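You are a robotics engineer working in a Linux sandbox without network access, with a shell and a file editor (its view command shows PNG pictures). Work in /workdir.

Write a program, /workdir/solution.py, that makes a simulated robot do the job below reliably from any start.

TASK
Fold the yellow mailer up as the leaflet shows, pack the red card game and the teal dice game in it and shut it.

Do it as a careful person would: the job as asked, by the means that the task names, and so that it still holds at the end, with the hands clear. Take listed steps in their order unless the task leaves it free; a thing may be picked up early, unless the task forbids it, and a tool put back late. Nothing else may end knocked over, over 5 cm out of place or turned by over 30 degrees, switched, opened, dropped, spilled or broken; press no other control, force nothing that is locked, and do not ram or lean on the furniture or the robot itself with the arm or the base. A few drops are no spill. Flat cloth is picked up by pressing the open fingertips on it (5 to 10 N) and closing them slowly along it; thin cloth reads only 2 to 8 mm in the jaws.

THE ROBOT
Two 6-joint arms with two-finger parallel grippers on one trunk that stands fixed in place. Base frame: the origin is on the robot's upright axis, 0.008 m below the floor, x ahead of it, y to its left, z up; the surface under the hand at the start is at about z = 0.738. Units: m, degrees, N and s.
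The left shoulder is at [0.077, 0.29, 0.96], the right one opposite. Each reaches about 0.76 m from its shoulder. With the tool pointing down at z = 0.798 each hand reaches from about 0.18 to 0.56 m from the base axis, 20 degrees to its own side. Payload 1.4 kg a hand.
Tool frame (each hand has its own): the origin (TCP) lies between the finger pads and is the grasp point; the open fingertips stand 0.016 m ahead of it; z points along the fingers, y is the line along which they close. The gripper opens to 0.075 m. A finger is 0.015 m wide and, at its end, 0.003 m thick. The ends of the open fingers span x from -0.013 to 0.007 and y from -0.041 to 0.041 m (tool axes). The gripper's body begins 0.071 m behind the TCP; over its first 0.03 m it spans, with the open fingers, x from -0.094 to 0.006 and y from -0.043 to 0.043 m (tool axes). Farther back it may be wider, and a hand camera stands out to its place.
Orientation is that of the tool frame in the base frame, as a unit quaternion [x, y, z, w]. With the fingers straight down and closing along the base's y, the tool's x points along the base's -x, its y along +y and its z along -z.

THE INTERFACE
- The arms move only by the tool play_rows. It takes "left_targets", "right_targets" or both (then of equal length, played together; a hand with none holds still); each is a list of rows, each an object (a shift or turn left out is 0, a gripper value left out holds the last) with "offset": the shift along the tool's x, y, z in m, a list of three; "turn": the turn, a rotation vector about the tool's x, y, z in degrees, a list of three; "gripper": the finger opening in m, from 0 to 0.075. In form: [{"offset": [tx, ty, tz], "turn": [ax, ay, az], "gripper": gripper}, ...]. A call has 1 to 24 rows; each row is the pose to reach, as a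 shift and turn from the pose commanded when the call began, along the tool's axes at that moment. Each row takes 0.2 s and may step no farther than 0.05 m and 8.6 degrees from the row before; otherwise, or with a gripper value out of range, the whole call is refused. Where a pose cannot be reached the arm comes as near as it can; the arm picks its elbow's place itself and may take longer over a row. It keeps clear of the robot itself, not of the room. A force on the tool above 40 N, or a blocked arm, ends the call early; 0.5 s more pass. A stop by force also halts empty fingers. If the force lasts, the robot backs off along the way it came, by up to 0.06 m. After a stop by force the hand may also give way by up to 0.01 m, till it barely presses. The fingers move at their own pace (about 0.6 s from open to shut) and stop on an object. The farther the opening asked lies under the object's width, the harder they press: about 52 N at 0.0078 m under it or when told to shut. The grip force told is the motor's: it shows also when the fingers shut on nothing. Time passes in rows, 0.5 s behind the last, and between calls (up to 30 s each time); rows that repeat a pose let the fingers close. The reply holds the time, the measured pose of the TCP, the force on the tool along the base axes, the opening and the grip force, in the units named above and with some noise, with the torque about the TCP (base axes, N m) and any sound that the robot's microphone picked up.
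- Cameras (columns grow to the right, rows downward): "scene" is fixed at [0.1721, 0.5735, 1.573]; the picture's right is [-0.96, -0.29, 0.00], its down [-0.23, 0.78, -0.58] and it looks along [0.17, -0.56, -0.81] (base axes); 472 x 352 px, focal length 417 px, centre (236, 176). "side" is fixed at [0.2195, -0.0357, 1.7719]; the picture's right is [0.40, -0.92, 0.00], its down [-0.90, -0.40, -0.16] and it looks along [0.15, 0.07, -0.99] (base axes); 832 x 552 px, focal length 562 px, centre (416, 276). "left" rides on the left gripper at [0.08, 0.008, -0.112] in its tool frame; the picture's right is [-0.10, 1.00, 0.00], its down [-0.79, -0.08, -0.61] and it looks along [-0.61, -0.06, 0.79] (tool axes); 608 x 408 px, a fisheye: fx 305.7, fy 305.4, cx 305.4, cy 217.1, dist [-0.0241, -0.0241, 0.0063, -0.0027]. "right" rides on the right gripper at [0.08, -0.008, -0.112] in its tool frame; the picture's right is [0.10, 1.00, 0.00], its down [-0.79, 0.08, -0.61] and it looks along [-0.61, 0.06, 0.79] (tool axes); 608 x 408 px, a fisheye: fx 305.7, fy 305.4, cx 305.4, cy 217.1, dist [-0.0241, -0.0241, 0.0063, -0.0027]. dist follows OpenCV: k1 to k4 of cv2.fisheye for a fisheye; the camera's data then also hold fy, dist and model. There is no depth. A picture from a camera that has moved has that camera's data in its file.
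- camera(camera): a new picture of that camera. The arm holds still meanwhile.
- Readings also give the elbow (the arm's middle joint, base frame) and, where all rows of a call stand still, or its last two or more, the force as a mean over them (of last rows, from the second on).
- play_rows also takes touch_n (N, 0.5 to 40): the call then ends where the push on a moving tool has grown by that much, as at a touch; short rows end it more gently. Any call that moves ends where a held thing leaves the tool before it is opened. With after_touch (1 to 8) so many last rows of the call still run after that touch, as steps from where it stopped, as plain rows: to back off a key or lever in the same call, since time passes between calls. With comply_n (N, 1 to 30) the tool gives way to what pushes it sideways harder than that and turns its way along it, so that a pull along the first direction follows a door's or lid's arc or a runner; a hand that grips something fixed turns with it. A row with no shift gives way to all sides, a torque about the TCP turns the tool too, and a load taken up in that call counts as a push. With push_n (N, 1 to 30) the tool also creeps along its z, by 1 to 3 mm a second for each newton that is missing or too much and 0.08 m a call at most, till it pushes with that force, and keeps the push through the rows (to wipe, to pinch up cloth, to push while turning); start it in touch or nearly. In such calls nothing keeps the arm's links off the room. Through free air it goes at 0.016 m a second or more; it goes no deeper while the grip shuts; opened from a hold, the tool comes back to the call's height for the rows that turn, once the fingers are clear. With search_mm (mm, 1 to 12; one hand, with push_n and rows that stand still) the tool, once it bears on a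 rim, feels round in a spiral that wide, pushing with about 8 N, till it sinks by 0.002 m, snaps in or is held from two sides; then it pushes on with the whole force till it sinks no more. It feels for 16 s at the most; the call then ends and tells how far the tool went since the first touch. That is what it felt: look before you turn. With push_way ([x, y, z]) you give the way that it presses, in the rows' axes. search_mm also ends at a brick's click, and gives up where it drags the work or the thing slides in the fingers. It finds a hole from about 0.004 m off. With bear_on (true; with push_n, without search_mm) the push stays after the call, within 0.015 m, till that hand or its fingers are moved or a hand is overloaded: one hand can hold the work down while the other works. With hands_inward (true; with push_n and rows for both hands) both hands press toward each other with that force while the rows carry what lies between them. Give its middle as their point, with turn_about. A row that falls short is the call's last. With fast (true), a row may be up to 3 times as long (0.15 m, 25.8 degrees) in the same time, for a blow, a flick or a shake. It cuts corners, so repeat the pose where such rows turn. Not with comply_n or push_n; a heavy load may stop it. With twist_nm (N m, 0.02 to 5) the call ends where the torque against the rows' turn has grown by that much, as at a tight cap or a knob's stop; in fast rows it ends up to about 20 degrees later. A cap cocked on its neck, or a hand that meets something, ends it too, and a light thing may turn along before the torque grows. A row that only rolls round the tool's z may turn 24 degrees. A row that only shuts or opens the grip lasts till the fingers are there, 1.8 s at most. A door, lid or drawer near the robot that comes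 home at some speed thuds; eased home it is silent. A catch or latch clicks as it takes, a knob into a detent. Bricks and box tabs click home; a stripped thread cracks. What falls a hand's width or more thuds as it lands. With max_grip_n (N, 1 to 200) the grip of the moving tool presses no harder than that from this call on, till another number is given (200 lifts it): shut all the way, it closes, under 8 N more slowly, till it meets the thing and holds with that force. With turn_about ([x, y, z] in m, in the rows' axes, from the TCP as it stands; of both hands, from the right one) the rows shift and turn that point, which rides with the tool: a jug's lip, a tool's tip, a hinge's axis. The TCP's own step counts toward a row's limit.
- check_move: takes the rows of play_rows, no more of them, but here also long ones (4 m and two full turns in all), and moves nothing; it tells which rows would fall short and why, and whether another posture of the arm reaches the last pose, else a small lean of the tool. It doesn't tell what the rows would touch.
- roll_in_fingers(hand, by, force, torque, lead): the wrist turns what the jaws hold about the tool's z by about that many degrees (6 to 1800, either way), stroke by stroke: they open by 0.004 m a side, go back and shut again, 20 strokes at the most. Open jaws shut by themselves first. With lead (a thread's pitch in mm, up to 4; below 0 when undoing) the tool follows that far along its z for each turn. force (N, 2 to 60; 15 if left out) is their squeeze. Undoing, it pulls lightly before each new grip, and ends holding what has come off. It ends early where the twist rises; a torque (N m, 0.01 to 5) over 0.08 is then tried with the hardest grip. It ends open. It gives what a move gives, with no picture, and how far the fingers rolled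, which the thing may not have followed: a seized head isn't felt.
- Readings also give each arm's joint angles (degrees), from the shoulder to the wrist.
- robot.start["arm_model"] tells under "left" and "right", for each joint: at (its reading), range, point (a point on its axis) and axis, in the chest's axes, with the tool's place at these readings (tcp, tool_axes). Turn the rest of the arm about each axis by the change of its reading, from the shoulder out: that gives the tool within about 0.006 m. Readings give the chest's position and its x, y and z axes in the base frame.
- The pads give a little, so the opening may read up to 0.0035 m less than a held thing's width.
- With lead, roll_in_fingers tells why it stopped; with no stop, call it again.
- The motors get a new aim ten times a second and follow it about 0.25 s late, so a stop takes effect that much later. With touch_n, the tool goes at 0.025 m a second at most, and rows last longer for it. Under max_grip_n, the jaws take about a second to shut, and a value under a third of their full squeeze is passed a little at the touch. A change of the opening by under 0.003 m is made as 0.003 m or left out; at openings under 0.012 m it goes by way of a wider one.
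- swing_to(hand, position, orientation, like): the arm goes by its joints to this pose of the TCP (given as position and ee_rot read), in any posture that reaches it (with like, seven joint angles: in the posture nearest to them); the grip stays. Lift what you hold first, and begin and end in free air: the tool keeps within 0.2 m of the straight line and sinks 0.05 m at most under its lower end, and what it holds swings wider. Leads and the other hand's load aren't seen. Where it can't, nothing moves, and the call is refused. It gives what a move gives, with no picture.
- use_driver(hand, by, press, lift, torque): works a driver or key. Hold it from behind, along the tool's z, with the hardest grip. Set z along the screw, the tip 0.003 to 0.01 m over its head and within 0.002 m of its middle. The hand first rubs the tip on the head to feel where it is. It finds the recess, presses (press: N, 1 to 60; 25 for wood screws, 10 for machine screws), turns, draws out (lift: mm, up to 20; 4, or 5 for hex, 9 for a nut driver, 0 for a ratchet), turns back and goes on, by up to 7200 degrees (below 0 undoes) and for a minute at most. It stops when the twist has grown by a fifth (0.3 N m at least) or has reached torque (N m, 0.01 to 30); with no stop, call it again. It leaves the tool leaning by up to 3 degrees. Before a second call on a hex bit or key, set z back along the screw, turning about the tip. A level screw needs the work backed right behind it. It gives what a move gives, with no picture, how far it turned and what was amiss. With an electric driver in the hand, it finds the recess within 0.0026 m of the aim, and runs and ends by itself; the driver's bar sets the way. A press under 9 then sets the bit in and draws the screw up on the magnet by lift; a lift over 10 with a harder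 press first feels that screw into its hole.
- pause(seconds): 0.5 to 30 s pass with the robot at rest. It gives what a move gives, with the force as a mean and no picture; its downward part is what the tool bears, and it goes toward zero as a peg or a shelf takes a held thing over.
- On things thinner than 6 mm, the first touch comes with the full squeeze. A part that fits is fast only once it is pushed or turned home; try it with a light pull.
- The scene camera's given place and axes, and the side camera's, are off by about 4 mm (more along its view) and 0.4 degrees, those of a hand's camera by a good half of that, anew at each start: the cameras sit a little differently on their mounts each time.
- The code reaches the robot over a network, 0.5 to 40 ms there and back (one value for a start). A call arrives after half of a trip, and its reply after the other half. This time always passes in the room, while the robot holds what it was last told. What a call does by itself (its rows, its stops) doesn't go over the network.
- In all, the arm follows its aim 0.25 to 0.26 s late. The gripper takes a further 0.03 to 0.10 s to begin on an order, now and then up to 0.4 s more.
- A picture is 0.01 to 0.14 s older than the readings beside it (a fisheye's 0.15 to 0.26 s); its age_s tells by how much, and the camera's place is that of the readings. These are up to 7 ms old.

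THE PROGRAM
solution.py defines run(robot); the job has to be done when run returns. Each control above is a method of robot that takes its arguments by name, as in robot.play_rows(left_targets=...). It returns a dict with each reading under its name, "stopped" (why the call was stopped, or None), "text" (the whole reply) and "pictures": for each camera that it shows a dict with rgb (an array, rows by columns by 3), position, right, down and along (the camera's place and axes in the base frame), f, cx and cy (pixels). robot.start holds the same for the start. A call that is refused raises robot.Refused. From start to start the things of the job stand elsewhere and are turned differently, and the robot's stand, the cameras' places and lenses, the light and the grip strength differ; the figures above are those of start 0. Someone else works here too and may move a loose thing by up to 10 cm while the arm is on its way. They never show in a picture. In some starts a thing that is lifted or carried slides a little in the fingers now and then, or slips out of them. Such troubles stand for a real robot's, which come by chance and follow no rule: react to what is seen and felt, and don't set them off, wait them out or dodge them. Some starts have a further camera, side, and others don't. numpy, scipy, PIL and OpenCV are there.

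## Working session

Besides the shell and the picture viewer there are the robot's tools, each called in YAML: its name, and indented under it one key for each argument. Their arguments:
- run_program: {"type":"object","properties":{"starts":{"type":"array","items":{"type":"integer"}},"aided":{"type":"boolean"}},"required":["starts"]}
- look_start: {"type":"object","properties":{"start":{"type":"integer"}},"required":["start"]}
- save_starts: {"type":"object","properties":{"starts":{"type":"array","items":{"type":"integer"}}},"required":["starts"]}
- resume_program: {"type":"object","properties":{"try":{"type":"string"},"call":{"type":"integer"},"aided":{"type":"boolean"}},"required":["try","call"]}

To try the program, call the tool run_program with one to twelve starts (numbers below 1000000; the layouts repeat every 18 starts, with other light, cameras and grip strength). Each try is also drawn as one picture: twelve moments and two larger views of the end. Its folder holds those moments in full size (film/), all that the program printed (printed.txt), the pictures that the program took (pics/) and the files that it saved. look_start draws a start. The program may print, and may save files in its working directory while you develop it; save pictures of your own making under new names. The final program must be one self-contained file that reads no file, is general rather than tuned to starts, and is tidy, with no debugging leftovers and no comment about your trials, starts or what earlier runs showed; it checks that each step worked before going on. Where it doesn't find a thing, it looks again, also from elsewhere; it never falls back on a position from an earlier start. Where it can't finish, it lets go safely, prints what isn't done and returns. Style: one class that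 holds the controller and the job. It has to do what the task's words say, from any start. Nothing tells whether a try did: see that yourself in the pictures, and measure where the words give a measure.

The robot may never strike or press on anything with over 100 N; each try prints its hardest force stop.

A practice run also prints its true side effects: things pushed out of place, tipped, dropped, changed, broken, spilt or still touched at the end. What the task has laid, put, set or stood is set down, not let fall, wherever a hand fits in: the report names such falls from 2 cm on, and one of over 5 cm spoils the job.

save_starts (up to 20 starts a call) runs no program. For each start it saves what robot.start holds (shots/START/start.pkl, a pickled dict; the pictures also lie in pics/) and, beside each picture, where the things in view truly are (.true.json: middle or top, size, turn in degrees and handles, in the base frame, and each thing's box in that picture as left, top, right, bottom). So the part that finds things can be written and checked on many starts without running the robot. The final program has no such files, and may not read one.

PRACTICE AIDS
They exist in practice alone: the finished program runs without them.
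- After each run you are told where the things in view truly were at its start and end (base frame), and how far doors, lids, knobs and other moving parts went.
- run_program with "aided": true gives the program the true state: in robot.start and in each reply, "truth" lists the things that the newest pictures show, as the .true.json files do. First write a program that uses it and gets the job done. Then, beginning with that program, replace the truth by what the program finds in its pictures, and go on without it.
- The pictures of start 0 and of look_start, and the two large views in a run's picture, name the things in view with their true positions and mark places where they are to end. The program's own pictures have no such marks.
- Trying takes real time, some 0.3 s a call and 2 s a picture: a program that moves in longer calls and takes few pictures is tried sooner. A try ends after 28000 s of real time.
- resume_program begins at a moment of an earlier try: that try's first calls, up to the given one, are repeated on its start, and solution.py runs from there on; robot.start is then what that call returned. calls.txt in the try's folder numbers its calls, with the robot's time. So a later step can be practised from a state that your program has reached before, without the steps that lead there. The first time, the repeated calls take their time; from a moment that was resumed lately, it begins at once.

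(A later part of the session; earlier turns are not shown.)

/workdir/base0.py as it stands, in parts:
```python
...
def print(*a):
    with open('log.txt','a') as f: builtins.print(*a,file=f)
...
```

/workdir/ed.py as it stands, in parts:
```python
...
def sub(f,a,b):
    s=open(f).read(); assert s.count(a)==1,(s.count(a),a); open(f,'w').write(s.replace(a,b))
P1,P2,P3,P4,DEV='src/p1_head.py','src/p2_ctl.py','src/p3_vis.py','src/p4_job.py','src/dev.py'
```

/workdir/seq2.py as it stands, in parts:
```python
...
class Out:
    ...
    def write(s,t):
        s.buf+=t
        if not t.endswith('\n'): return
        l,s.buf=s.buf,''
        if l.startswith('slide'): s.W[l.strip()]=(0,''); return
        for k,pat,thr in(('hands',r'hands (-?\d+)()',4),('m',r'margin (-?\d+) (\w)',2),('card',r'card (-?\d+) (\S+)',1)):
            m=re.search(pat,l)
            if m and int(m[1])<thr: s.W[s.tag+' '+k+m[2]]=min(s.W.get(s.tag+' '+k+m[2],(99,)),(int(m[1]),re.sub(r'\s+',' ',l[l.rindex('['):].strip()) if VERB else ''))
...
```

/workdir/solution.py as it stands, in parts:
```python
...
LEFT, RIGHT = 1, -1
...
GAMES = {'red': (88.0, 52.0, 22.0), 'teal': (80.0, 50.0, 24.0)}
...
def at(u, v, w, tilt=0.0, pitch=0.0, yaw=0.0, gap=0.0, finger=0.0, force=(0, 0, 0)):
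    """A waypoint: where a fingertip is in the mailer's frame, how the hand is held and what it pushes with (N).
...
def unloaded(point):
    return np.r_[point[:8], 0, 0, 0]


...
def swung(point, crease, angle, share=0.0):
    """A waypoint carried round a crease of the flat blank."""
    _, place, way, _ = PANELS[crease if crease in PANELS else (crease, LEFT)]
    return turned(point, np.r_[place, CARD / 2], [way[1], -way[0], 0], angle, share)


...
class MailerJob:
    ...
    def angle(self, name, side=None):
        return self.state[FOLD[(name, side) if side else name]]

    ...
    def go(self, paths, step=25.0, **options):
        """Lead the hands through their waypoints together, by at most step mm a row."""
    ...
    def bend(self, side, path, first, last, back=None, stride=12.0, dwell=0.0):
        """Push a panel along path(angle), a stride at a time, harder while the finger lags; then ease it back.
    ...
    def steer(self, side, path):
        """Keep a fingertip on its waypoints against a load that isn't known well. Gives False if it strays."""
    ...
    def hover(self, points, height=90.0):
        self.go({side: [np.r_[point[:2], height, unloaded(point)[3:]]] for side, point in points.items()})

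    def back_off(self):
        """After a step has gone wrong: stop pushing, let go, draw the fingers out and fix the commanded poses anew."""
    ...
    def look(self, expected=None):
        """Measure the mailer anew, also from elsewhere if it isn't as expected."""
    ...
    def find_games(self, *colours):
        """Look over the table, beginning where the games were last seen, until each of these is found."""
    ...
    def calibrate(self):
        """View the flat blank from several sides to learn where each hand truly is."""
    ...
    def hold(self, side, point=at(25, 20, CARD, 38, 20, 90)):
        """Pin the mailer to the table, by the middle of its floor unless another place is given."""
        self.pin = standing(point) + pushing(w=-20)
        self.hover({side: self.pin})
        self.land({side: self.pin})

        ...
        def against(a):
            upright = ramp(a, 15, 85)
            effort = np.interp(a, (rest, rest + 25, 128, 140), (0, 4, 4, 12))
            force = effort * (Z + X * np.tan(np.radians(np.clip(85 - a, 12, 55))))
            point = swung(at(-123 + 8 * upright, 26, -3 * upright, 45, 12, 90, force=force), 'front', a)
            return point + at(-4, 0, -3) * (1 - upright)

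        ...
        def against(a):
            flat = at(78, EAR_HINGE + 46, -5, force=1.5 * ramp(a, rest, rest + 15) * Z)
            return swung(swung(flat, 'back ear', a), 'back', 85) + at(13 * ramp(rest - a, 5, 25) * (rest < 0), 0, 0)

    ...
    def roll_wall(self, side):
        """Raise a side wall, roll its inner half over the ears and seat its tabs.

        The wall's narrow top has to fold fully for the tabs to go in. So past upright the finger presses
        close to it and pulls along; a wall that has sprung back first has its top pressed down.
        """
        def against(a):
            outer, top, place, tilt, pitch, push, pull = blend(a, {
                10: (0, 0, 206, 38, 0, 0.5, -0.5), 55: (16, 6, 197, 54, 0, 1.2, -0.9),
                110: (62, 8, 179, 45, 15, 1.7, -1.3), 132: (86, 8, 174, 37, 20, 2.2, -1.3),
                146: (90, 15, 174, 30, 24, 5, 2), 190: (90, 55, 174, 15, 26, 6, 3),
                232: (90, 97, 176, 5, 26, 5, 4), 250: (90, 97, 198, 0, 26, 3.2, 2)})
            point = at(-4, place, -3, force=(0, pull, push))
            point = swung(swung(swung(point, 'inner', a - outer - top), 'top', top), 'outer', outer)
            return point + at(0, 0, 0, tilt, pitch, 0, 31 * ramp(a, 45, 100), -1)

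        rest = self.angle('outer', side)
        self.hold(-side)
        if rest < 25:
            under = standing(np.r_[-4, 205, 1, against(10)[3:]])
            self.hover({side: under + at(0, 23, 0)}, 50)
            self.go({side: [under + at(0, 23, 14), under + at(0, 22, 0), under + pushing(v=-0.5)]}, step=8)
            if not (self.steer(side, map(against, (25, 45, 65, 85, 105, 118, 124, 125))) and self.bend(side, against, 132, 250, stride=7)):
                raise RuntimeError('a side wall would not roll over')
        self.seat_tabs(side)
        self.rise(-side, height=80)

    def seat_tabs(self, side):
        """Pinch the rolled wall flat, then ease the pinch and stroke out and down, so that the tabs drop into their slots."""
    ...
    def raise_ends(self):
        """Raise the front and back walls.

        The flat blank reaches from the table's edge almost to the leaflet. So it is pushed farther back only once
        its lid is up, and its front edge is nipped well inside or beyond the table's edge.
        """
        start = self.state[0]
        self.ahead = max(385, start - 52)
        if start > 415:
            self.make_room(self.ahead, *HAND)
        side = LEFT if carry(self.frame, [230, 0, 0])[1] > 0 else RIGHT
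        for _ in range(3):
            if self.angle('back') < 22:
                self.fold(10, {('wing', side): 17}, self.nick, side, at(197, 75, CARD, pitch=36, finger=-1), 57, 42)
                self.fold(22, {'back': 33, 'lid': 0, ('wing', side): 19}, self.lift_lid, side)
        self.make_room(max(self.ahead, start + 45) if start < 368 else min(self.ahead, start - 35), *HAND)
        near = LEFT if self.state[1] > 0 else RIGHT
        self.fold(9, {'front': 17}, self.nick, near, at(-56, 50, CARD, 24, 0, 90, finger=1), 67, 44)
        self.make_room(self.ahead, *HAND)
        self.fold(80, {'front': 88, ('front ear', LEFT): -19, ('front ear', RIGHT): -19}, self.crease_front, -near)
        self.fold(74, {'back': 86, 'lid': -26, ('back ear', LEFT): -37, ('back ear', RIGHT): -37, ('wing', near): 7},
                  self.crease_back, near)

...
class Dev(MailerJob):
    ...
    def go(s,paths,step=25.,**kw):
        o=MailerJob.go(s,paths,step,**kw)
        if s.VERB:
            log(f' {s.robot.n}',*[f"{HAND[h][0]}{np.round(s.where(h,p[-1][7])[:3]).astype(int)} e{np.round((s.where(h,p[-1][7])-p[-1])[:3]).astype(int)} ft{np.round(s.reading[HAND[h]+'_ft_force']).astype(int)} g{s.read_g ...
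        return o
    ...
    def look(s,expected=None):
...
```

```bash
cd /workdir && cat src/dev.py e14.py build.py lg.sh; ls
```

```text
import re, pickle, base64, builtins, time, traceback, zlib
np.set_printoptions(suppress=True, precision=1, linewidth=200)
AB={'right outer wall':('outer',-1),'right wall top':('top',-1),'right inner wall':('inner',-1),'left outer wall':('outer',1),'left wall top':('top',1),'left inner wall':('inner',1),'front wall':'front','back wall':'back','left front ear':('front ear',1),'right front ear':('front ear',-1),'left back ear':('back ear',1),'right back ear':('back ear',-1),'lid':'lid','left lid wing':('wing',1),'right lid wing':('wing',-1),'tuck flap':'tuck'}
def short(n): return n if isinstance(n,str) else ('L' if n[1]>0 else 'R')+''.join(w[0] for w in n[0].split())
def log(*a):
    with open('log.txt','a') as f: builtins.print(re.sub(r'(?<=\S) +',' ',re.sub(r'\[ +','[',' '.join(map(str,a)))),file=f)
def true_angles(r): return {AB[t['name'][14:]]:t['now'] for t in r.get('truth',[]) if 'now' in t and t['name'][14:] in AB}
def true_thing(r,n): return next((t for t in r.get('truth',[]) if t['name']==n),None)
class Counted:
    def __init__(s,robot,n=0): s.r=robot; s.n=n; s.start=robot.start; s.Refused=robot.Refused; s.last=robot.start
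    def __getattr__(s,k):
        def f(**kw):
            s.n+=1; o=s.last=getattr(s.r,k)(**kw)
            if o.get('stopped'): log('  STOP',s.n,o['stopped'][11:70],o['left_ft_force'],o['right_ft_force'])
            for key in o:
                if not any(w in key for w in('position','ee_rot','force','moment','width','joint','elbow','chest','time','text','stopped','pictures','truth','taken','stops so')): log('  KEY',s.n,key,str(o[key])[:400])
            return o
        return f
class Dev(MailerJob):
    VERB=False; prev={}
    def __init__(s,robot,saved=None):
        MailerJob.__init__(s,Counted(robot)); s.shots=[]; s.marks={}; s.tag=''
        if saved:
            d=pickle.loads(zlib.decompress(base64.b64decode(saved))); s.robot.n=d.pop('n'); s.__dict__.update(d)
    def mark(s,name):
        d={k:v for k,v in s.__dict__.items() if k not in('robot','reading','shots','marks','views')}; d['n']=s.robot.n
        s.marks[name]=(s.robot.n,base64.b64encode(zlib.compress(pickle.dumps(d)))); pickle.dump(s.marks,open('marks.pkl','wb')); s.tag=name
    def truth(s,changes=False):
        r=s.robot.last; m=true_thing(r,'yellow mailer'); A=true_angles(r); d={short(k):f'={A[k]+.001:.0f}' for k in NAMES if k in A and not(k[0] in LATCHED and s.angle('outer',k[1])>80)}
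        for k,m in (('M',m),('red',true_thing(r,'red card game')),('teal',true_thing(r,'teal dice game'))):
            if m: d[k]=f"{np.round(np.array(m['centre'])*1000).astype(int)} {m['yaw']+90*(k=='M'):.0f}"+(f" tilt{m['tilt']}" if m['tilt'] else '')
        o=' '.join(k+v for k,v in d.items() if v!=(Dev.prev.get(k,'=0') if changes else '=0')); Dev.prev.update(d); return o
    def note(s,tag,*sides,finger=0):
        log(tag,*[f"{HAND[h][0]}{s.where(h,finger)[:3]} e{(s.where(h,finger)-s.target(h,finger))[:3]} g{s.read_gap(h):.1f}" for h in sides],s.truth())
    def shoot(s,side):
        v=MailerJob.shoot(s,side)
        s.shots.append(dict(side=side,tag=s.tag,n=s.robot.n,lens=v['lens'],reading={k:x for k,x in s.reading.items() if k not in('pictures','text')},truth=s.robot.last.get('truth'),state=s.state.copy(),error={k:x.copy() for k,x in s.error.items()}))
        return v
    def fit_arms(s,x,f=()):
        t=time.process_time(); m=MailerJob.fit_arms(s,x,f); len(x)>2 and log('fit %.1f'%m.max(),len(x),s.state[:4],len(f))
        return m
    def tlook(s,subject=(10,0,30),eye=(-120,240,270)):
        s.go({h:[np.maximum(unloaded(s.target(h)),at(-999,110,110,-99,-99,-999)),viewpoint(eye,subject)] for h in HAND},step=40); V=[]
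        for h in HAND:
            s.learn_lag(h,.2); V.append(s.shoot(h))
            for k,a in true_angles(s.robot.last).items(): s.state[FOLD[k]]=a
        sp=np.zeros(20); sp[[0,1,3,6]]=20,20,8,8; sp[[4,5]]=8*(s.state[FOLD['outer',1]]<80)
        st,res=s.align(V,s.state,sp,np.r_[1.5,1.5,1.5,.3,.3,.3],(30,20,12,8,5,3,3)); log('look',st[:7],'d',(st-s.state)[[0,1,3]],'%.2f %d'%s.agreement(res),s.truth()); s.state=st; s.agree=s.agreement(res)[0]
    def go(s,paths,step=25.,**kw):
        o=MailerJob.go(s,paths,step,**kw)
        if s.VERB:
            log(f' {s.robot.n}',*[f"{HAND[h][0]}{np.round(s.where(h,p[-1][7])[:3]).astype(int)} e{np.round((s.where(h,p[-1][7])-p[-1])[:3]).astype(int)} ft{np.round(s.reading[HAND[h]+'_ft_force']).astype(int)} g{s.read_gap(h):.{1 if s.read_gap(h)<12 else 0}f}" for h,p in paths.items()],s.truth(True))
        return o
    trace=[]
    def look(s,expected=None):
        n=len(s.shots); old=s.state.copy()
        try: V=MailerJob.look(s,expected)
        finally:
            A={}
            for sh in s.shots[n:]: sh['expected']=expected; A.update(true_angles(sh) if sh['truth'] else {})
            k=list(expected or {}); d=(s.state-old)[[0,1,3]]
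            log(f"{s.robot.n}",*[f"{short(q)}={s.state[FOLD[q]]:.0f}"+(f"/{A[q]:.0f}!" if abs(s.state[FOLD[q]]-A.get(q,np.nan))>5 else '') for q in k+[q for q in FOLD if q not in k] if q in k[:1] or abs(s.state[FOLD[q]]-A.get(q,np.nan))>5 or abs(s.state[FOLD[q]]-(expected or {}).get(q,old[FOLD[q]]))>8],f'ag{s.agree:.2f}x{len(s.shots)-n}'*int(s.agree<.75 or len(s.shots)-n>2),f'at{np.round(s.state[[0,1,3]]).astype(int)}d{np.round(d).astype(int)}'*int(not k or np.abs(d).max()>5))
        return V
    def measure(s,*a):
        o=MailerJob.measure(s,*a); s.agree=o[1]; return o
    VSTEP=(); STOP=None; LIMIT=9
    def insist(s,what,done,action,expected):
        name=f"{short(what)}{expected.get(what,'')}"; c=[0]
        def act():
            c[0]+=1
            if name==s.STOP or c[0]>s.LIMIT: s.mark(name+"'"*(c[0]-1)); raise SystemError('halt '+name)
            s.mark(name+"'"*(c[0]-1)); s.VERB=any(name.startswith(v) for v in s.VSTEP)
            try: action()
            except Exception as e: log('  FAIL',name,s.robot.n,str(e)[:80],[f'{f.name}' for f in traceback.extract_tb(e.__traceback__)][2:]); raise
            finally: s.VERB=False
            if 'outer' in what: log('clicks',s.clicks)
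        MailerJob.insist(s,what,done,act,expected)
    def make_room(s,*a):
        s.mark('room%d'%s.robot.n); s.VERB='room' in s.VSTEP; MailerJob.make_room(s,*a); s.VERB=False
    def check_games(s):
        MailerJob.check_games(s); log(s.packed,*[f"{np.round(carry(np.linalg.inv(s.frame),g['pose'][:3,3])).astype(int)}m{g['misfit']:.1f}" for g in s.games.values()])
    def jaws(s,f,*h):
        MailerJob.jaws(s,f,*h)
        if s.VERB: log(' jaws',f,[round(s.read_gap(k),1) for k in h],s.truth(True))
    def grip(s,f,*h):
        MailerJob.grip(s,f,*h)
        if s.VERB: log(' grip',[round(s.read_gap(k),1) for k in h],s.truth(True))
    def play(s,plan,*a,**kw):
        o=None
        try: MailerJob.play(s,plan,*a,**kw)
        finally:
          for h in plan: Dev.trace.append(dict(n=s.robot.n,h=h,ok=o,rows=np.array([arm_joints(h,t) for t,_ in plan[h]]),q=s.read_joints(h),aim=s.aim[h].copy(),force=s.force[h].copy(),head=s.heading[h].copy(),tag=s.tag,gap=s.read_gap(h),truth={**true_angles(s.robot.last),**{k:np.r_[np.array(m['centre'])*1000,m['yaw']+90*(k=='M'),m['tilt']] for k,m in (('M',true_thing(s.robot.last,'yellow mailer')),('red',true_thing(s.robot.last,'red card game')),('teal',true_thing(s.robot.last,'teal dice game'))) if m}},ft=s.reading[HAND[h]+'_ft_force']))
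        return o
    def steps(s,side,path,tag='',**kw):
        for p in path:
            s.go({side:[p]},**kw); s.note(f'  {tag}',side,finger=p[7])
def run(robot):
    j=Dev(robot,SAVED); j.tag=TAG
    try: experiment(j)
    except Exception as e: log('EXC',repr(e),[f'{f.name}:{f.lineno}' for f in traceback.extract_tb(e.__traceback__)][1:])
    log('END t',j.reading['time'],'calls',j.robot.n,j.truth())
    pickle.dump(Dev.trace,open('trace.pkl','wb')); pickle.dump(j.shots,open('shots.pkl','wb'))
def both(*p): return {h:list(p) for h in HAND}
def tframe(j):
    m=true_thing(j.robot.last,'yellow mailer'); j.state[:2]=np.array(m['centre'][:2])*1000; j.state[3]=m['yaw']+90
def experiment(j):
    Dev.LIMIT=2
    j.calibrate(); j.mark('cal'); j.find_games(*GAMES); j.look(); j.raise_ends(); j.raise_sides(); j.pack_games(); j.close()
"""build.py exp.py [try mark]  -> solution.py (dev);  build.py final"""
import sys,glob,pickle
core=''.join(open(f).read() for f in sorted(glob.glob('/workdir/src/p*.py')))
open('/workdir/core.py','w').write(core+open('/workdir/src/dev.py').read())
if len(sys.argv)>1 and sys.argv[1]=='final':
    open('/workdir/solution.py','w').write(core.rstrip()+'\n\n\ndef run(robot):\n    MailerJob(robot).run()\n')
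elif len(sys.argv)>1:
    saved=None
    if len(sys.argv)>2:
        n,saved=pickle.load(open(f'/workdir/runs/{sys.argv[2]}/marks.pkl','rb'))[sys.argv[3]]; print('resume',sys.argv[2],'call',n)
    open('/workdir/solution.py','w').write(core+open('/workdir/src/dev.py').read()+f'SAVED={saved!r}\nTAG={(sys.argv[3:]+[""])[0]!r}\n'+open(sys.argv[1]).read())
n=${1:-$(ls runs | tail -1 | cut -d_ -f1)}; for d in runs/${n}_*; do echo -n "${d#runs/}: "; sed -E 's/ +$//; s/ e\[[^]]*\]//g' $d/log.txt | tr '\n' '|' | cut -c1-${2:-1500}; echo; done
base0.py
build.py
cal1.pkl
cal1.py
cal2.pkl
cal2.py
cal3.py
cal4.py
core.py
d.sh
d1.py
d2.py
dry.py
e1.py
e10.py
e11.py
e12.py
e13.py
e14.py
e15.py
e16.py
e2.py
e3.py
e4.py
e5.py
e6.py
e7.py
e8.py
e9.py
ed.py
fake.py
fr.py
k1.py
k2.py
kin0.py
lag.py
last.sh
lg.sh
lib_dev.py
mont.py
offl.py
opt.py
pairs.py
pics
rec.pkl
runs
seq.py
seq2.py
sh.sh
shots
show.sh
solution.py
src
src_059
src_062
start0
t.py
t1.py
t10.py
t11.py
t12.py
t2.pkl
t2.py
t3.py
t4.py
t5.py
t6.py
t7.py
t8.py
t9.py
tab.py
tr.py
v
vl.sh
```

```bash
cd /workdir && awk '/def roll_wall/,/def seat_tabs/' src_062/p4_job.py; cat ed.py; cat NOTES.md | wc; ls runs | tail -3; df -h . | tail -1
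```

```text
    def roll_wall(self, side):
        """Raise a side wall, roll its inner half over the ears and pinch the halves together till the tabs click.

        Past upright the finger presses near the wall's narrow top, since that has to fold fully for the tabs to go in.
        """
        def against(a, more=0.0):
            outer, top, place, tilt, pitch, push, pull = blend(a, {
                10: (0, 0, 206, 38, 0, 0.5, -0.5), 55: (20, 6, 199, 54, 0, 1.5, -0.9),
                110: (70, 9, 188, 45, 15, 1.5, -1), 150: (90, 22, 181, 28, 25, 3.7, 0),
                190: (90, 58, 179, 15, 26, 5, 2), 230: (90, 96, 182, 5, 26, 5.5, 3),
                250: (90, 97, 198, 0, 26, 3.2, 2)})
            point = at(-4, place, -3, force=(0, pull, push + more))
            point = swung(swung(swung(point, 'inner', a - outer - top), 'top', top), 'outer', outer)
            gap = ramp(a, 115, 140) * (107 - point[1]) / np.cos(np.radians(tilt))
            return point + at(0, 0, 0, tilt, pitch, 0, gap, -1)

        rest, rolled, more = self.angle('outer', side), 0.0, 0.0
        self.hold(-side)
        if rest < 25:
            under = standing(np.r_[-4, 205, 1, against(10)[3:]])
            self.hover({side: under + at(0, 23, 0)}, 50)
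            self.go({side: [under + at(0, 23, 14), under + at(0, 22, 0), under + pushing(v=-0.5)]}, step=8)
        else:
            behind = at(-4, 141, -3, 55, 15, 0, 55, 1, force=2 * Z)
            self.hover({side: swung(behind, 'outer', rest - 20)})
            self.go({side: [unloaded(swung(behind, 'outer', rest - 20))]}, step=12)
            self.bend(side, lambda a: swung(behind, 'outer', a), rest - 20, 88)
            rolled = 90 + self.angle('top', side) + self.angle('inner', side)
        for a in (25, 45, 65, 85, 105, 125, 145, 160, 175, 190, 205, 220, 232, 234, 236, 250):
            if a > rolled:
                self.go({side: [against(a, more)]}, step=7)
                missing = (against(a) - self.where(side, -1))[1:3]
                more = np.clip(more + 0.1 * missing @ polar(1, a + 90), -1.5, 3)
                if np.linalg.norm(missing) > 22:
                    raise RuntimeError('a side wall would not roll over')
        self.seat_tabs(side)
        self.rise(-side, height=80)

    def seat_tabs(self, side):
import re
def rep(f,name,new):
    s=open(f).read()
    if f'    def {name}(' not in s: open(f,'w').write(s+new.strip('\n')+'\n\n'); return
    i=s.index(f'    def {name}('); m=re.search(r'\n    (def |@|# ----)',s[i+5:]); k=i+5+m.start()+1 if m else len(s)
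    open(f,'w').write(s[:i]+new.strip('\n')+'\n\n'+s[k:] if new else s[:i]+s[k:])
def sub(f,a,b):
    s=open(f).read(); assert s.count(a)==1,(s.count(a),a); open(f,'w').write(s.replace(a,b))
P1,P2,P3,P4,DEV='src/p1_head.py','src/p2_ctl.py','src/p3_vis.py','src/p4_job.py','src/dev.py'
     69    1925   10656
070_start0
071_start0
072_start0
/dev/vda        252G  3.5G   78G   5% /
```

```bash
cd /workdir && cp -r src src_072 && python - <<'E'
from ed import *
s=open(P4).read()
s=s.replace("        near = LEFT if self.state[1] > 0 else RIGHT\n","        near = self.near\n")
open(P4,'w').write(s)
sub(P4,"""            if not (self.steer(side, map(against, (25, 45, 65, 85, 105, 118, 124, 125))) and self.bend(side, against, 132, 250, stride=7)):
                raise RuntimeError('a side wall would not roll over')
        self.seat_tabs(side)
""","""            rolled = self.steer(side, map(against, (25, 45, 65, 85, 105, 118, 124, 125))) and self.bend(side, against, 132, 250, stride=7)
        else:
            behind = at(-4, 141, -3, 55, 15, 0, 55, 1, force=2 * Z)
            self.hover({side: swung(behind, 'outer', rest - 20)})
            self.go({side: [unloaded(swung(behind, 'outer', rest - 20))]}, step=12)
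            self.bend(side, lambda a: swung(behind, 'outer', a), rest - 20, 88)
            rolled = self.bend(side, astride, np.clip(85 + self.angle('top', side) + self.angle('inner', side), 150, 200), 250, stride=7)
        if not rolled:
            raise RuntimeError('a side wall would not roll over')
        self.seat_tabs(side)
""")
sub(P4,"""        rest = self.angle('outer', side)
        self.hold(-side)
        if rest < 25:""","""        def astride(a):
            point = against(a)
            return np.r_[point[:6], max((101 - point[1]) / np.cos(np.radians(point[3])), 24), point[7:]]

        rest = self.angle('outer', side)
        self.hold(-side)
        if rest < 25:""")
open(P4,'a').write('''
    def survey(self):
        self.calibrate()
        self.find_games(*GAMES)
        self.look()

    def run(self):
        steps = {'finding the things': self.survey, 'raising the front and back walls': self.raise_ends,
                 'rolling the side walls': self.raise_sides, 'packing the games': self.pack_games, 'shutting the lid': self.close}
        for done, step in enumerate(steps.values()):
            try:
                step()
            except (RuntimeError, self.robot.Refused) as trouble:
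                self.back_off()
                print(f'Gave up: {trouble}. Not done: {", ".join(list(steps)[done:])}.')
                return
        print('The mailer is folded, packed and shut.')
''')
E
python build.py e14.py && python -c "import ast;ast.parse(open('/workdir/solution.py').read())"; cat d.sh
```

```text
python build.py; (python seq2.py $1 $3 > /tmp/a &  python seq2.py $2 $3 > /tmp/b; wait); cat /tmp/a /tmp/b | sed -E 's/(; [LR]be card[LR]w |; [LR]fe cardfront -1|; ([LR]w|tuck) cardlid -1|; slide card[^ ]* -?[0-9]*)(\[[^]]*\])?//g'
```

run_program:
  starts: [1,3,4,10]
  aided: true

```text
start 1: the program ran to its end; ended at 228 s after 168 calls; force stops 0; side effects: none; picture: runs/073_start1/film.png
truly, at the start (base frame, m): yellow mailer middle [0.399, 0.039, 0.741], turned -83.0 degrees; red card game middle [0.463, 0.343, 0.751], turned -125.0 degrees; yellow mailer inside top [0.403, 0.04, 0.743], turned -83.0 degrees; teal dice game middle [0.468, -0.292, 0.752], turned -99.0 degrees; yellow mailer right front ear middle [0.321, -0.089, 0.741], turned to -0.0 degrees (shut 90.0, open 0.0); yellow mailer right wall top middle [0.417, -0.115, 0.741], turned to 0.0 degrees (shut 90.0, open 0.0); yellow mailer right outer wall middle [0.413, -0.083, 0.741], turned to 0.0 degrees (shut 90.0, open 0.0); yellow mailer right inner wall middle [0.421, -0.147, 0.741], turned to 0.0 degrees (shut 90.0, open 0.0); yellow mailer left front ear middle [0.293, 0.146, 0.741], turned to -0.0 degrees (shut 90.0, open 0.0); yellow mailer front wall middle [0.306, 0.028, 0.741], turned to 0.0 degrees (shut 90.0, open 0.0); yellow mailer left outer wall middle [0.384, 0.162, 0.741], turned to 0.0 degrees (shut 90.0, open 0.0);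 yellow mailer left wall top middle [0.38, 0.194, 0.741], turned to 0.0 degrees (shut 90.0, open 0.0); yellow mailer left inner wall middle [0.376, 0.226, 0.741], turned to 0.0 degrees (shut 90.0, open 0.0); yellow mailer right back ear middle [0.504, -0.067, 0.741], turned to 0.0 degrees (shut 90.0, open 0.0); yellow mailer left back ear middle [0.476, 0.168, 0.741], turned to 0.0 degrees (shut 90.0, open 0.0); yellow mailer back wall middle [0.492, 0.05, 0.741], turned to -0.0 degrees (shut 90.0, open 0.0)
truly, at the end (base frame, m): yellow mailer middle [0.378, 0.013, 0.741], turned -87.0 degrees; red card game middle [0.463, 0.343, 0.751], turned -125.0 degrees; yellow mailer inside top [0.382, 0.014, 0.743], turned -87.0 degrees; teal dice game middle [0.468, -0.292, 0.752], turned -99.0 degrees; yellow mailer left front ear middle [0.298, 0.128, 0.767], turned to 0.0 degrees (shut 90.0, open 0.0); yellow mailer right front ear middle [0.309, -0.108, 0.767], turned to 0.0 degrees (shut 90.0, open 0.0); yellow mailer right wall top middle [0.385, -0.142, 0.741], turned to -0.0 degrees (shut 90.0, open 0.0); yellow mailer right inner wall middle [0.387, -0.175, 0.741], turned to -0.0 degrees (shut 90.0, open 0.0); yellow mailer left outer wall middle [0.372, 0.136, 0.741], turned to 0.1 degrees (shut 90.0, open 0.0); yellow mailer right outer wall middle [0.384, -0.11, 0.741], turned to 0.1 degrees (shut 90.0, open 0.0); yellow mailer left wall top middle [0.371, 0.169, 0.741], turned to -0.0 degrees (shut 90.0, open 0.0); yellow mailer right back ear middle [0.471, -0.101, 0.756], turned to -0.0 degrees (shut 90.0, open 0.0); yellow mailer left inner wall middle [0.369, 0.201, 0.741], turned to -0.0 degrees (shut 90.0, open 0.0); yellow mailer front wall middle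 [0.303, 0.01, 0.768], turned to 68.8 degrees (shut 90.0, open 0.0); yellow mailer right lid wing middle [0.55, -0.083, 0.808], turned to 0.0 degrees (shut 90.0, open 0.0); yellow mailer left back ear middle [0.46, 0.136, 0.757], turned to 0.1 degrees (shut 90.0, open 0.0)
truly, parts that move: yellow mailer right front ear turns from 90 (shut) to 0 (open) degrees: -0 at the start, -0 to -0 on the way, 0 at the end; yellow mailer right wall top turns from 90 (shut) to 0 (open) degrees: 0 at the start, 0 to 0 on the way, -0 at the end; yellow mailer right outer wall turns from 90 (shut) to 0 (open) degrees: 0 at the start, 0 to 0.1 on the way, 0.1 at the end; yellow mailer right inner wall turns from 90 (shut) to 0 (open) degrees: 0 at the start, 0 to 0 on the way, -0 at the end; yellow mailer left front ear turns from 90 (shut) to 0 (open) degrees: -0 at the start, -0 to -0 on the way, 0 at the end; yellow mailer front wall turns from 90 (shut) to 0 (open) degrees: 0 at the start, 0 to 116.9 on the way, 68.8 at the end; yellow mailer left outer wall turns from 90 (shut) to 0 (open) degrees: 0 at the start, 0 to 0.2 on the way, 0.1 at the end; yellow mailer left wall top turns from 90 (shut) to 0 (open) degrees: 0 at the start, 0 to 0 on the way, -0 at the end

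start 3: the program ran to its end; ended at 294 s after 209 calls; force stops 0; side effects: none; picture: runs/073_start3/film.png
truly, at the start (base frame, m): yellow mailer middle [0.369, -0.066, 0.733], turned -104.0 degrees; red card game middle [0.392, 0.307, 0.743], turned 127.0 degrees; yellow mailer inside top [0.372, -0.067, 0.735], turned -104.0 degrees; teal dice game middle [0.482, -0.372, 0.744], turned -94.0 degrees; yellow mailer left front ear middle [0.307, 0.071, 0.733], turned to -0.0 degrees (shut 90.0, open 0.0); yellow mailer right outer wall middle [0.339, -0.186, 0.733], turned to 0.0 degrees (shut 90.0, open 0.0); yellow mailer right wall top middle [0.332, -0.218, 0.733], turned to 0.0 degrees (shut 90.0, open 0.0); yellow mailer left outer wall middle [0.398, 0.053, 0.733], turned to 0.0 degrees (shut 90.0, open 0.0); yellow mailer right back ear middle [0.43, -0.203, 0.733], turned to 0.0 degrees (shut 90.0, open 0.0); yellow mailer left wall top middle [0.405, 0.085, 0.733], turned to 0.0 degrees (shut 90.0, open 0.0); yellow mailer right inner wall middle [0.324, -0.249, 0.733], turned to 0.0 degrees (shut 90.0, open 0.0); yellow mailer left inner wall middle [0.413, 0.117, 0.733], turned to 0.0 degrees (shut 90.0, open 0.0); yellow mailer right front ear middle [0.251, -0.159, 0.733], turned to -0.0 degrees (shut 90.0, open 0.0); yellow mailer front wall middle [0.278, -0.044, 0.733], turned to 0.0 degrees (shut 90.0, open 0.0); yellow mailer back wall middle [0.46, -0.088, 0.733], turned to -0.0 degrees (shut 90.0, open 0.0); yellow mailer left back ear middle [0.486, 0.027, 0.733], turned to 0.0 degrees (shut 90.0, open 0.0)
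truly, at the end (base frame, m): yellow mailer middle [0.381, 0.005, 0.733], turned -95.0 degrees; red card game middle [0.392, 0.307, 0.743], turned 127.0 degrees; yellow mailer inside top [0.385, 0.005, 0.735], turned -95.0 degrees; teal dice game middle [0.482, -0.372, 0.744], turned -94.0 degrees; yellow mailer left front ear middle [0.317, 0.13, 0.76], turned to 0.0 degrees (shut 90.0, open 0.0); yellow mailer right wall top middle [0.369, -0.15, 0.733], turned to -0.0 degrees (shut 90.0, open 0.0); yellow mailer right back ear middle [0.461, -0.12, 0.745], turned to 0.1 degrees (shut 90.0, open 0.0); yellow mailer right front ear middle [0.298, -0.107, 0.76], turned to 0.0 degrees (shut 90.0, open 0.0); yellow mailer right inner wall middle [0.366, -0.182, 0.733], turned to -0.0 degrees (shut 90.0, open 0.0); yellow mailer right outer wall middle [0.371, -0.117, 0.733], turned to 0.0 degrees (shut 90.0, open 0.0); yellow mailer right lid wing middle [0.544, -0.111, 0.794], turned to 22.6 degrees (shut 90.0, open 0.0); yellow mailer front wall middle [0.307, 0.012, 0.761], turned to 69.2 degrees (shut 90.0, open 0.0); yellow mailer left outer wall middle [0.392, 0.128, 0.733], turned to 0.0 degrees (shut 90.0, open 0.0); yellow mailer left wall top middle [0.394, 0.161, 0.733], turned to -0.0 degrees (shut 90.0, open 0.0); yellow mailer left inner wall middle [0.397, 0.193, 0.733], turned to -0.0 degrees (shut 90.0, open 0.0); yellow mailer left back ear middle [0.48, 0.116, 0.745], turned to -0.0 degrees (shut 90.0, open 0.0)
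truly, parts that move: yellow mailer left front ear turns from 90 (shut) to 0 (open) degrees: -0 at the start, -0 to -0 on the way, 0 at the end; yellow mailer right outer wall turns from 90 (shut) to 0 (open) degrees: 0 at the start, 0 to 0 on the way, 0 at the end; yellow mailer right wall top turns from 90 (shut) to 0 (open) degrees: 0 at the start, 0 to 0 on the way, -0 at the end; yellow mailer left outer wall turns from 90 (shut) to 0 (open) degrees: 0 at the start, 0 to 0.1 on the way, 0 at the end; yellow mailer right back ear turns from 90 (shut) to 0 (open) degrees: 0 at the start, 0 to 0.1 on the way, 0.1 at the end; yellow mailer left wall top turns from 90 (shut) to 0 (open) degrees: 0 at the start, 0 to 0 on the way, -0 at the end; yellow mailer right inner wall turns from 90 (shut) to 0 (open) degrees: 0 at the start, 0 to 0 on the way, -0 at the end; yellow mailer left inner wall turns from 90 (shut) to 0 (open) degrees: 0 at the start, 0 to 0 on the way, -0 at the end

start 4: the program ran to its end; ended at 113 s after 84 calls; force stops 1, the hardest at 40 N; side effects: mailer is still touched; picture: runs/073_start4/film.png
truly, at the start (base frame, m): yellow mailer middle [0.307, 0.066, 0.732], turned -93.0 degrees; red card game middle [0.342, 0.428, 0.742], turned -91.0 degrees; yellow mailer inside top [0.311, 0.066, 0.734], turned -93.0 degrees; teal dice game middle [0.405, -0.222, 0.743], turned 178.0 degrees; yellow mailer right outer wall middle [0.3, -0.057, 0.732], turned to 0.0 degrees (shut 90.0, open 0.0); yellow mailer right wall top middle [0.298, -0.09, 0.732], turned to 0.0 degrees (shut 90.0, open 0.0); yellow mailer right front ear middle [0.208, -0.047, 0.732], turned to -0.0 degrees (shut 90.0, open 0.0);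 yellow mailer right inner wall middle [0.296, -0.122, 0.732], turned to 0.0 degrees (shut 90.0, open 0.0); yellow mailer right back ear middle [0.392, -0.058, 0.732], turned to 0.0 degrees (shut 90.0, open 0.0); yellow mailer front wall middle [0.214, 0.071, 0.732], turned to 0.0 degrees (shut 90.0, open 0.0); yellow mailer left inner wall middle [0.318, 0.254, 0.732], turned to 0.0 degrees (shut 90.0, open 0.0); yellow mailer left wall top middle [0.316, 0.221, 0.732], turned to 0.0 degrees (shut 90.0, open 0.0); yellow mailer back wall middle [0.401, 0.06, 0.732], turned to -0.0 degrees (shut 90.0, open 0.0); yellow mailer left outer wall middle [0.314, 0.189, 0.732], turned to 0.0 degrees (shut 90.0, open 0.0); yellow mailer left front ear middle [0.222, 0.189, 0.732], turned to -0.0 degrees (shut 90.0, open 0.0); yellow mailer left back ear middle [0.406, 0.179, 0.732], turned to 0.0 degrees (shut 90.0, open 0.0)
truly, at the end (base frame, m): yellow mailer middle [0.317, 0.069, 0.732], turned -93.0 degrees; red card game middle [0.342, 0.428, 0.742], turned -91.0 degrees; yellow mailer inside top [0.321, 0.069, 0.734], turned -93.0 degrees; teal dice game middle [0.405, -0.222, 0.743], turned 178.0 degrees; yellow mailer right outer wall middle [0.31, -0.053, 0.732], turned to 0.0 degrees (shut 90.0, open 0.0); yellow mailer left outer wall middle [0.323, 0.192, 0.732], turned to 0.0 degrees (shut 90.0, open 0.0); yellow mailer right back ear middle [0.398, -0.054, 0.748], turned to 0.0 degrees (shut 90.0, open 0.0); yellow mailer left back ear middle [0.41, 0.183, 0.748], turned to 0.1 degrees (shut 90.0, open 0.0); yellow mailer right wall top middle [0.308, -0.086, 0.732], turned to -0.0 degrees (shut 90.0, open 0.0); yellow mailer left wall top middle [0.325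, 0.225, 0.732], turned to -0.0 degrees (shut 90.0, open 0.0); yellow mailer back wall middle [0.405, 0.065, 0.749], turned to 34.1 degrees (shut 90.0, open 0.0); yellow mailer right inner wall middle [0.307, -0.119, 0.732], turned to -0.0 degrees (shut 90.0, open 0.0); yellow mailer left inner wall middle [0.327, 0.257, 0.732], turned to -0.0 degrees (shut 90.0, open 0.0); yellow mailer right front ear middle [0.218, -0.044, 0.732], turned to 0.0 degrees (shut 90.0, open 0.0); yellow mailer left front ear middle [0.231, 0.193, 0.732], turned to 0.0 degrees (shut 90.0, open 0.0); yellow mailer left lid wing middle [0.483, 0.163, 0.809], turned to 23.0 degrees (shut 90.0, open 0.0)
truly, parts that move: yellow mailer right outer wall turns from 90 (shut) to 0 (open) degrees: 0 at the start, 0 to 0 on the way, 0 at the end; yellow mailer right wall top turns from 90 (shut) to 0 (open) degrees: 0 at the start, 0 to 0 on the way, -0 at the end; yellow mailer right front ear turns from 90 (shut) to 0 (open) degrees: -0 at the start, -0 to -0 on the way, 0 at the end; yellow mailer right inner wall turns from 90 (shut) to 0 (open) degrees: 0 at the start, 0 to 0 on the way, -0 at the end; yellow mailer right back ear turns from 90 (shut) to 0 (open) degrees: 0 at the start, 0 to 0 on the way, 0 at the end; yellow mailer front wall turns from 90 (shut) to 0 (open) degrees: 0 at the start, 0 to 0 on the way, 0 at the end; yellow mailer left inner wall turns from 90 (shut) to 0 (open) degrees: 0 at the start, 0 to 0 on the way, -0 at the end; yellow mailer left wall top turns from 90 (shut) to 0 (open) degrees: 0 at the start, 0 to 0 on the way, -0 at the end

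start 10: the program ran to its end; ended at 200 s after 147 calls; force stops 0; side effects: none; picture: runs/073_start10/film.png
truly, at the start (base frame, m): yellow mailer middle [0.248, -0.092, 0.732], turned -97.0 degrees; red card game middle [0.355, 0.287, 0.742], turned -93.0 degrees; yellow mailer inside top [0.252, -0.093, 0.734], turned -97.0 degrees; teal dice game middle [0.326, -0.374, 0.743], turned -98.0 degrees; yellow mailer right back ear middle [0.326, -0.22, 0.732], turned to 0.0 degrees (shut 90.0, open 0.0); yellow mailer right wall top middle [0.23, -0.247, 0.732], turned to 0.0 degrees (shut 90.0, open 0.0); yellow mailer right outer wall middle [0.234, -0.214, 0.732], turned to 0.0 degrees (shut 90.0, open 0.0); yellow mailer right inner wall middle [0.227, -0.279, 0.732], turned to 0.0 degrees (shut 90.0, open 0.0); yellow mailer right lid wing middle [0.422, -0.217, 0.732], turned to 0.0 degrees (shut 90.0, open 0.0); yellow mailer back wall middle [0.341, -0.103, 0.732], turned to -0.0 degrees (shut 90.0, open 0.0); yellow mailer left wall top middle [0.266, 0.063, 0.732], turned to 0.0 degrees (shut 90.0, open 0.0); yellow mailer left inner wall middle [0.27, 0.095, 0.732], turned to 0.0 degrees (shut 90.0, open 0.0); yellow mailer left outer wall middle [0.262, 0.03, 0.732], turned to 0.0 degrees (shut 90.0, open 0.0); yellow mailer right front ear middle [0.143, -0.199, 0.732], turned to -0.0 degrees (shut 90.0, open 0.0); yellow mailer lid middle [0.433, -0.113, 0.732], turned to -0.0 degrees (shut 90.0, open 0.0); yellow mailer left back ear middle [0.354, 0.015, 0.732], turned to 0.0 degrees (shut 90.0, open 0.0)
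truly, at the end (base frame, m): yellow mailer middle [0.387, -0.013, 0.732], turned -96.0 degrees; red card game middle [0.355, 0.287, 0.742], turned -93.0 degrees; yellow mailer inside top [0.391, -0.014, 0.734], turned -96.0 degrees; teal dice game middle [0.326, -0.374, 0.743], turned -98.0 degrees; yellow mailer right lid wing middle [0.543, -0.132, 0.799], turned to 22.8 degrees (shut 90.0, open 0.0); yellow mailer right back ear middle [0.462, -0.14, 0.746], turned to 0.1 degrees (shut 90.0, open 0.0); yellow mailer right wall top middle [0.37, -0.168, 0.732], turned to -0.0 degrees (shut 90.0, open 0.0); yellow mailer right outer wall middle [0.374, -0.135, 0.732], turned to 0.0 degrees (shut 90.0, open 0.0); yellow mailer right inner wall middle [0.367, -0.2, 0.732], turned to 0.0 degrees (shut 90.0, open 0.0); yellow mailer left front ear middle [0.308, 0.115, 0.732], turned to 0.2 degrees (shut 90.0, open 0.0); yellow mailer left outer wall middle [0.4, 0.109, 0.732], turned to 0.0 degrees (shut 90.0, open 0.0); yellow mailer left wall top middle [0.403, 0.142, 0.732], turned to 0.0 degrees (shut 90.0, open 0.0); yellow mailer left inner wall middle [0.407, 0.174, 0.732], turned to -0.0 degrees (shut 90.0, open 0.0); yellow mailer right front ear middle [0.283, -0.121, 0.732], turned to 0.0 degrees (shut 90.0, open 0.0); yellow mailer back wall middle [0.476, -0.023, 0.747], turned to 29.3 degrees (shut 90.0, open 0.0); yellow mailer front wall middle [0.294, -0.003, 0.732], turned to 0.0 degrees (shut 90.0, open 0.0)
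truly, parts that move: yellow mailer right back ear turns from 90 (shut) to 0 (open) degrees: 0 at the start, 0 to 0.1 on the way, 0.1 at the end; yellow mailer right wall top turns from 90 (shut) to 0 (open) degrees: 0 at the start, 0 to 0 on the way, -0 at the end; yellow mailer right outer wall turns from 90 (shut) to 0 (open) degrees: 0 at the start, 0 to 0 on the way, 0 at the end; yellow mailer right inner wall turns from 90 (shut) to 0 (open) degrees: 0 at the start, 0 to 0 on the way, 0 at the end; yellow mailer right lid wing turns from 90 (shut) to 0 (open) degrees: 0 at the start, 0 to 46.1 on the way, 22.8 at the end; yellow mailer back wall turns from 90 (shut) to 0 (open) degrees: -0 at the start, -0 to 83.4 on the way, 29.3 at the end; yellow mailer left wall top turns from 90 (shut) to 0 (open) degrees: 0 at the start, 0 to 0 on the way, 0 at the end; yellow mailer left inner wall turns from 90 (shut) to 0 (open) degrees: 0 at the start, 0 to 0 on the way, -0 at the end
```

```bash
cd /workdir && ./lg.sh
```

```text
073_start1: fit 1.4 14 [398.1 42.6 740.5 7. ] 4|38 at[398 42 7]d[0 0 0]|55 Lw=16|78 back=36|91 at[374 18 2]d[10 8 1]|  KEY 97 left hand out of reach, approached as far as the arm can row 6 (row 6: the arm would meet the robot's body; short by 0.006 m and 1.0 degrees)|111 front=14|144 front=66 Lfe=0 Rfe=-0|168 front=68 Lfe=0 Rfe=-1|EXC SystemError('halt front88') ['experiment:1528', 'raise_ends:1374', 'fold:1353', 'insist:1495', 'insist:1341', 'act:1489']|END t 227.6 calls 168 front=69 M[378 13 741] 3 red[463 343 751] -125 teal[468 -292 752] -99|

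073_start10: fit 1.1 14 [234.5 -92.6 733.8 -7. ] 3|42 at[235 -93 -7]d[0 0 0]|59 Rw=15|84 back=36 ag0.74x2|97 back=28 at[363 -27 -7]d[-22 -12 -6]|110 at[376 -17 -6]d[-9 -2 -4]|127 front=1|  KEY 133 right hand out of reach, approached as far as the arm can row 6 (row 6: the arm would meet the robot's body; short by 0.009 m and 2.0 degrees)|  FAIL front17 133 a move ended early ['nick', 'land', 'go', 'go', 'play', 'play']|147 front=1|EXC SystemError('halt front17') ['experiment:1528', 'raise_ends:1372', 'fold:1353', 'insist:1495', 'insist:1341', 'act:1489']|END t 199.6 calls 147 back=29 Rw=23 M[387 -13 732] -6 red[355 287 742] -93 teal[326 -374 743] -98|

073_start3: fit 1.2 14 [367.2 -67.6 732.6 -14. ] 4|38 at[368 -66 -14]d[1 1 0]|57 Rw=16|80 back=36|93 at[345 -12 -3]d[12 -12 -3]|  KEY 98 right hand out of reach, approached as far as the arm can row 4 (row 4: the arm would meet the robot's body; short by 0.017 m and 3.0 degrees)|  FAIL front17 98 a move ended early ['nick', 'land', 'go', 'go', 'play', 'play']|112 front=1 at[377 6 -8]d[32 18 -5]|129 front=18|143 at[378 4 -6]d[-7 4 -6]|155 at[379 3 -5]d[-6 3 -5]|185 front=67 Lfe=0 Rfe=-1|209 front=69 Lfe=0 Rfe=-1|EXC SystemError('halt front88') ['experiment:1528', 'raise_ends:1374', 'fold:1353', 'insist:1495', 'insist:1341', 'act:1489']|END t 293.4 calls 209 front=69 Rw=23 M[381 5 733] -5 red[392 307 743] 127 teal[482 -372 744] -94|

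073_start4: fit 1.2 14 [314. 59.3 729.2 -4.3] 4|38 at[315 59 -4]d[1 0 0]|55 Lw=16|77 back=35|  STOP 82 row 6 (left hand): the force on the tool passed its limit a [-0.3, 0.2, -0.3] [0.7, 0.1, 1.5]|EXC RuntimeError('a move ended early') ['experiment:1528', 'raise_ends:1370', 'make_room:1497', 'make_room:1019', 'slide:1000', 'go:1468', 'go:431', 'play:1508', 'play:481']|END t 112.6 calls 84 back=34 Lw=23 M[317 69 732] -3 red[342 428 742] -91 teal[405 -222 743] 178|
```

```bash
cd /workdir && cat tr.py; python tr.py 073_start1 0 0; python tr.py 073_start1 112 144
```

```text
"""tr.py run first last [finger]: where/target per call from the trace (no new run needed)"""
from core import *
import sys
run=sys.argv[1]; a,b=map(int,sys.argv[2:4]); fing=float(sys.argv[4]) if len(sys.argv)>4 else 0
M=pickle.load(open(f'runs/{run}/marks.pkl','rb'))
if a==b==0: print({k:v[0] for k,v in M.items()}); sys.exit()
k=max((v[0],i,k) for i,(k,v) in enumerate(M.items()) if v[0]<a)[2]; d=pickle.loads(zlib.decompress(base64.b64decode(M[k][1]))); F=mailer_frame(d['state']); print(k,d['state'][:4]); prev={}
I=lambda x:' '.join('%d'%round(v) for v in x)
for t in pickle.load(open(f'runs/{run}/trace.pkl','rb')):
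    if a<=t['n']<=b and (len(sys.argv)<6 or t['h']==int(sys.argv[5])):
        h=t['h']; g=t.get('gap',50); give=t['rows'][-1]-t['q']-t['head']*JOINT_LAG
        w=waypoint_of(h,F,true_tool(h,t['q']-FLEX*give,d['error'][h]),g,fing); x=waypoint_of(h,F,true_tool(h,t['aim'],d['error'][h]),g,fing)
        A={k:v for k,v in t.get('truth',{}).items() if abs(np.max(np.abs(v-prev.get(k,v if k!='M' and not prev else 999))))>1.5}; prev={**t.get('truth',{}),**prev,**A}
        print(t['n'],HAND[h][0],I(w[:6]),'e',I((w-x)[:3]),'F',I(t['force']),'g%.0f'%g,*[f"{short(k)}={I(np.atleast_1d(v))}" for k,v in A.items()])
{'cal': 30, 'Lw17': 38, 'back33': 55, 'room78': 78, 'front17': 91, 'room111': 111, 'front88': 111, "front88'": 144, "front88''": 168}
front88 [377.1  16.7 740.5   2.7]
112 l 24 31 88 42 20 89 e -1 1 -2 F 0 0 0 g0 M=377 13 741 2 0
113 l 24 31 42 42 20 90 e -1 1 0 F 0 0 0 g0 Rfe=0
114 l 23 31 12 42 20 90 e -2 1 -2 F 0 0 0 g0
115 l 24 32 13 42 20 90 e -1 2 -1 F 0 0 0 g0
116 l 25 30 15 42 20 90 e 0 0 0 F 0 0 0 g0
117 l 23 29 6 42 20 90 e -2 -1 -1 F 0 0 -20 g0
118 r -141 27 89 45 12 90 e -2 1 -1 F 0 0 0 g0
119 r -125 26 10 45 12 90 e 0 0 -1 F 0 0 0 g0 Rt=0
120 r -120 26 20 45 13 90 e 2 0 0 F 3 0 1 g0 front=25
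121 r -114 27 31 45 12 90 e 2 1 2 F 5 0 0 g0 front=38
122 r -107 27 38 45 12 90 e -1 1 0 F 5 0 0 g0 front=47
123 r -102 27 43 45 11 90 e -3 1 -1 F 4 0 0 g0 front=54
124 r -98 27 46 45 11 89 e -5 1 -1 F 4 0 0 g0 front=60
125 r -85 27 51 45 12 90 e 3 1 3 F 5 0 1 g0 front=72
126 r -69 26 54 45 13 90 e 5 0 3 F 4 0 0 g0 front=88
127 r -65 25 51 45 11 89 e -5 -1 -1 F 3 0 -2 g0 front=94
128 r -59 25 51 45 11 89 e -4 -1 -1 F 4 0 -2 g0 front=101
129 r -53 25 49 45 11 89 e -4 -1 -1 F 4 0 -2 g0 front=110
130 r -48 25 47 46 11 89 e -6 -1 -1 F 4 0 -3 g0 front=116
131 r -49 24 46 46 10 89 e -10 -2 0 F 4 0 -4 g0
132 r -49 25 46 46 9 89 e -10 -1 0 F 5 0 -4 g0
133 r -49 25 46 46 9 89 e -10 -1 0 F 6 0 -5 g0
134 r -49 25 46 46 9 89 e -11 -1 0 F 7 0 -5 g0
135 r -49 25 46 46 9 89 e -11 -1 0 F 7 0 -5 g0
136 r -49 25 46 46 9 89 e -11 -1 0 F 7 0 -5 g0
138 r -93 27 46 45 12 90 e -1 1 -1 F 0 0 0 g0 front=68
139 r -102 26 88 45 12 90 e 1 0 1 F 0 0 0 g0
140 l 27 28 47 43 20 91 e 2 -2 -1 F 0 0 0 g0
141 l -52 128 207 22 15 57 e 1 -1 1 F 0 0 0 g75 Ri=0
141 r 5 160 206 27 6 78 e 2 -1 -1 F 0 0 0 g75
```

```bash
cd /workdir && python tr.py 073_start3 170 180; grep -n "13[0-7]" runs/073_start1/calls.txt | head -12 | cut -c1-150; ls runs/073_start1/film runs/073_start3/film; python tr.py 062_start0 0 0
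```

```text
front88 [379.4   3.3 732.6  -4.8]
170 l -50 23 52 46 11 90 e -1 -3 1 F 3 0 -2 g0 M=381 5 733 -5 0
171 l -48 23 48 46 11 90 e -6 -3 1 F 3 0 -3 g0 front=115
172 l -49 23 46 46 10 89 e -11 -3 1 F 3 0 -3 g0
173 l -49 22 46 46 10 89 e -11 -4 0 F 4 0 -4 g0
174 l -49 23 46 46 10 89 e -11 -3 0 F 6 0 -5 g0
175 l -49 23 46 46 10 89 e -11 -3 0 F 7 0 -5 g0
176 l -49 23 46 46 10 89 e -11 -3 0 F 7 0 -6 g0
177 l -49 23 46 46 10 89 e -11 -3 0 F 7 0 -6 g0
179 l -92 27 47 45 12 90 e -2 1 -1 F 0 0 0 g0 front=68
180 l -102 28 86 45 12 90 e -2 2 -2 F 0 0 0 g0 Lbe=0
100:100 135.3 s play_rows
130:130 174.3 s play_rows
131:131 175.0 s play_rows
132:132 175.7 s play_rows
133:133 176.5 s play_rows
134:134 177.2 s play_rows
135:135 177.9 s play_rows
136:136 178.6 s play_rows
137:137 184.1 s pause
runs/073_start1/film:
00_0s.png
01_22s.png
02_34s.png
03_52s.png
04_71s.png
05_90s.png
06_101s.png
07_121s.png
08_143s.png
09_171s.png
10_196s.png
11_228s.png

runs/073_start3/film:
00_0s.png
01_23s.png
02_42s.png
03_66s.png
04_87s.png
05_103s.png
06_125s.png
07_147s.png
08_177s.png
09_222s.png
10_264s.png
11_294s.png
{'cal': 30, 'Lw17': 38, 'back33': 55, 'room79': 79, 'front17': 105, 'room124': 124, 'front88': 124, 'back86': 153, 'Li18': 186, 'Ri18': 203, 'room220': 220, 'Rbe87': 220, 'Rfe87': 259, 'Ro90': 288, "Ro90'": 341, "Ro90''": 375}
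```

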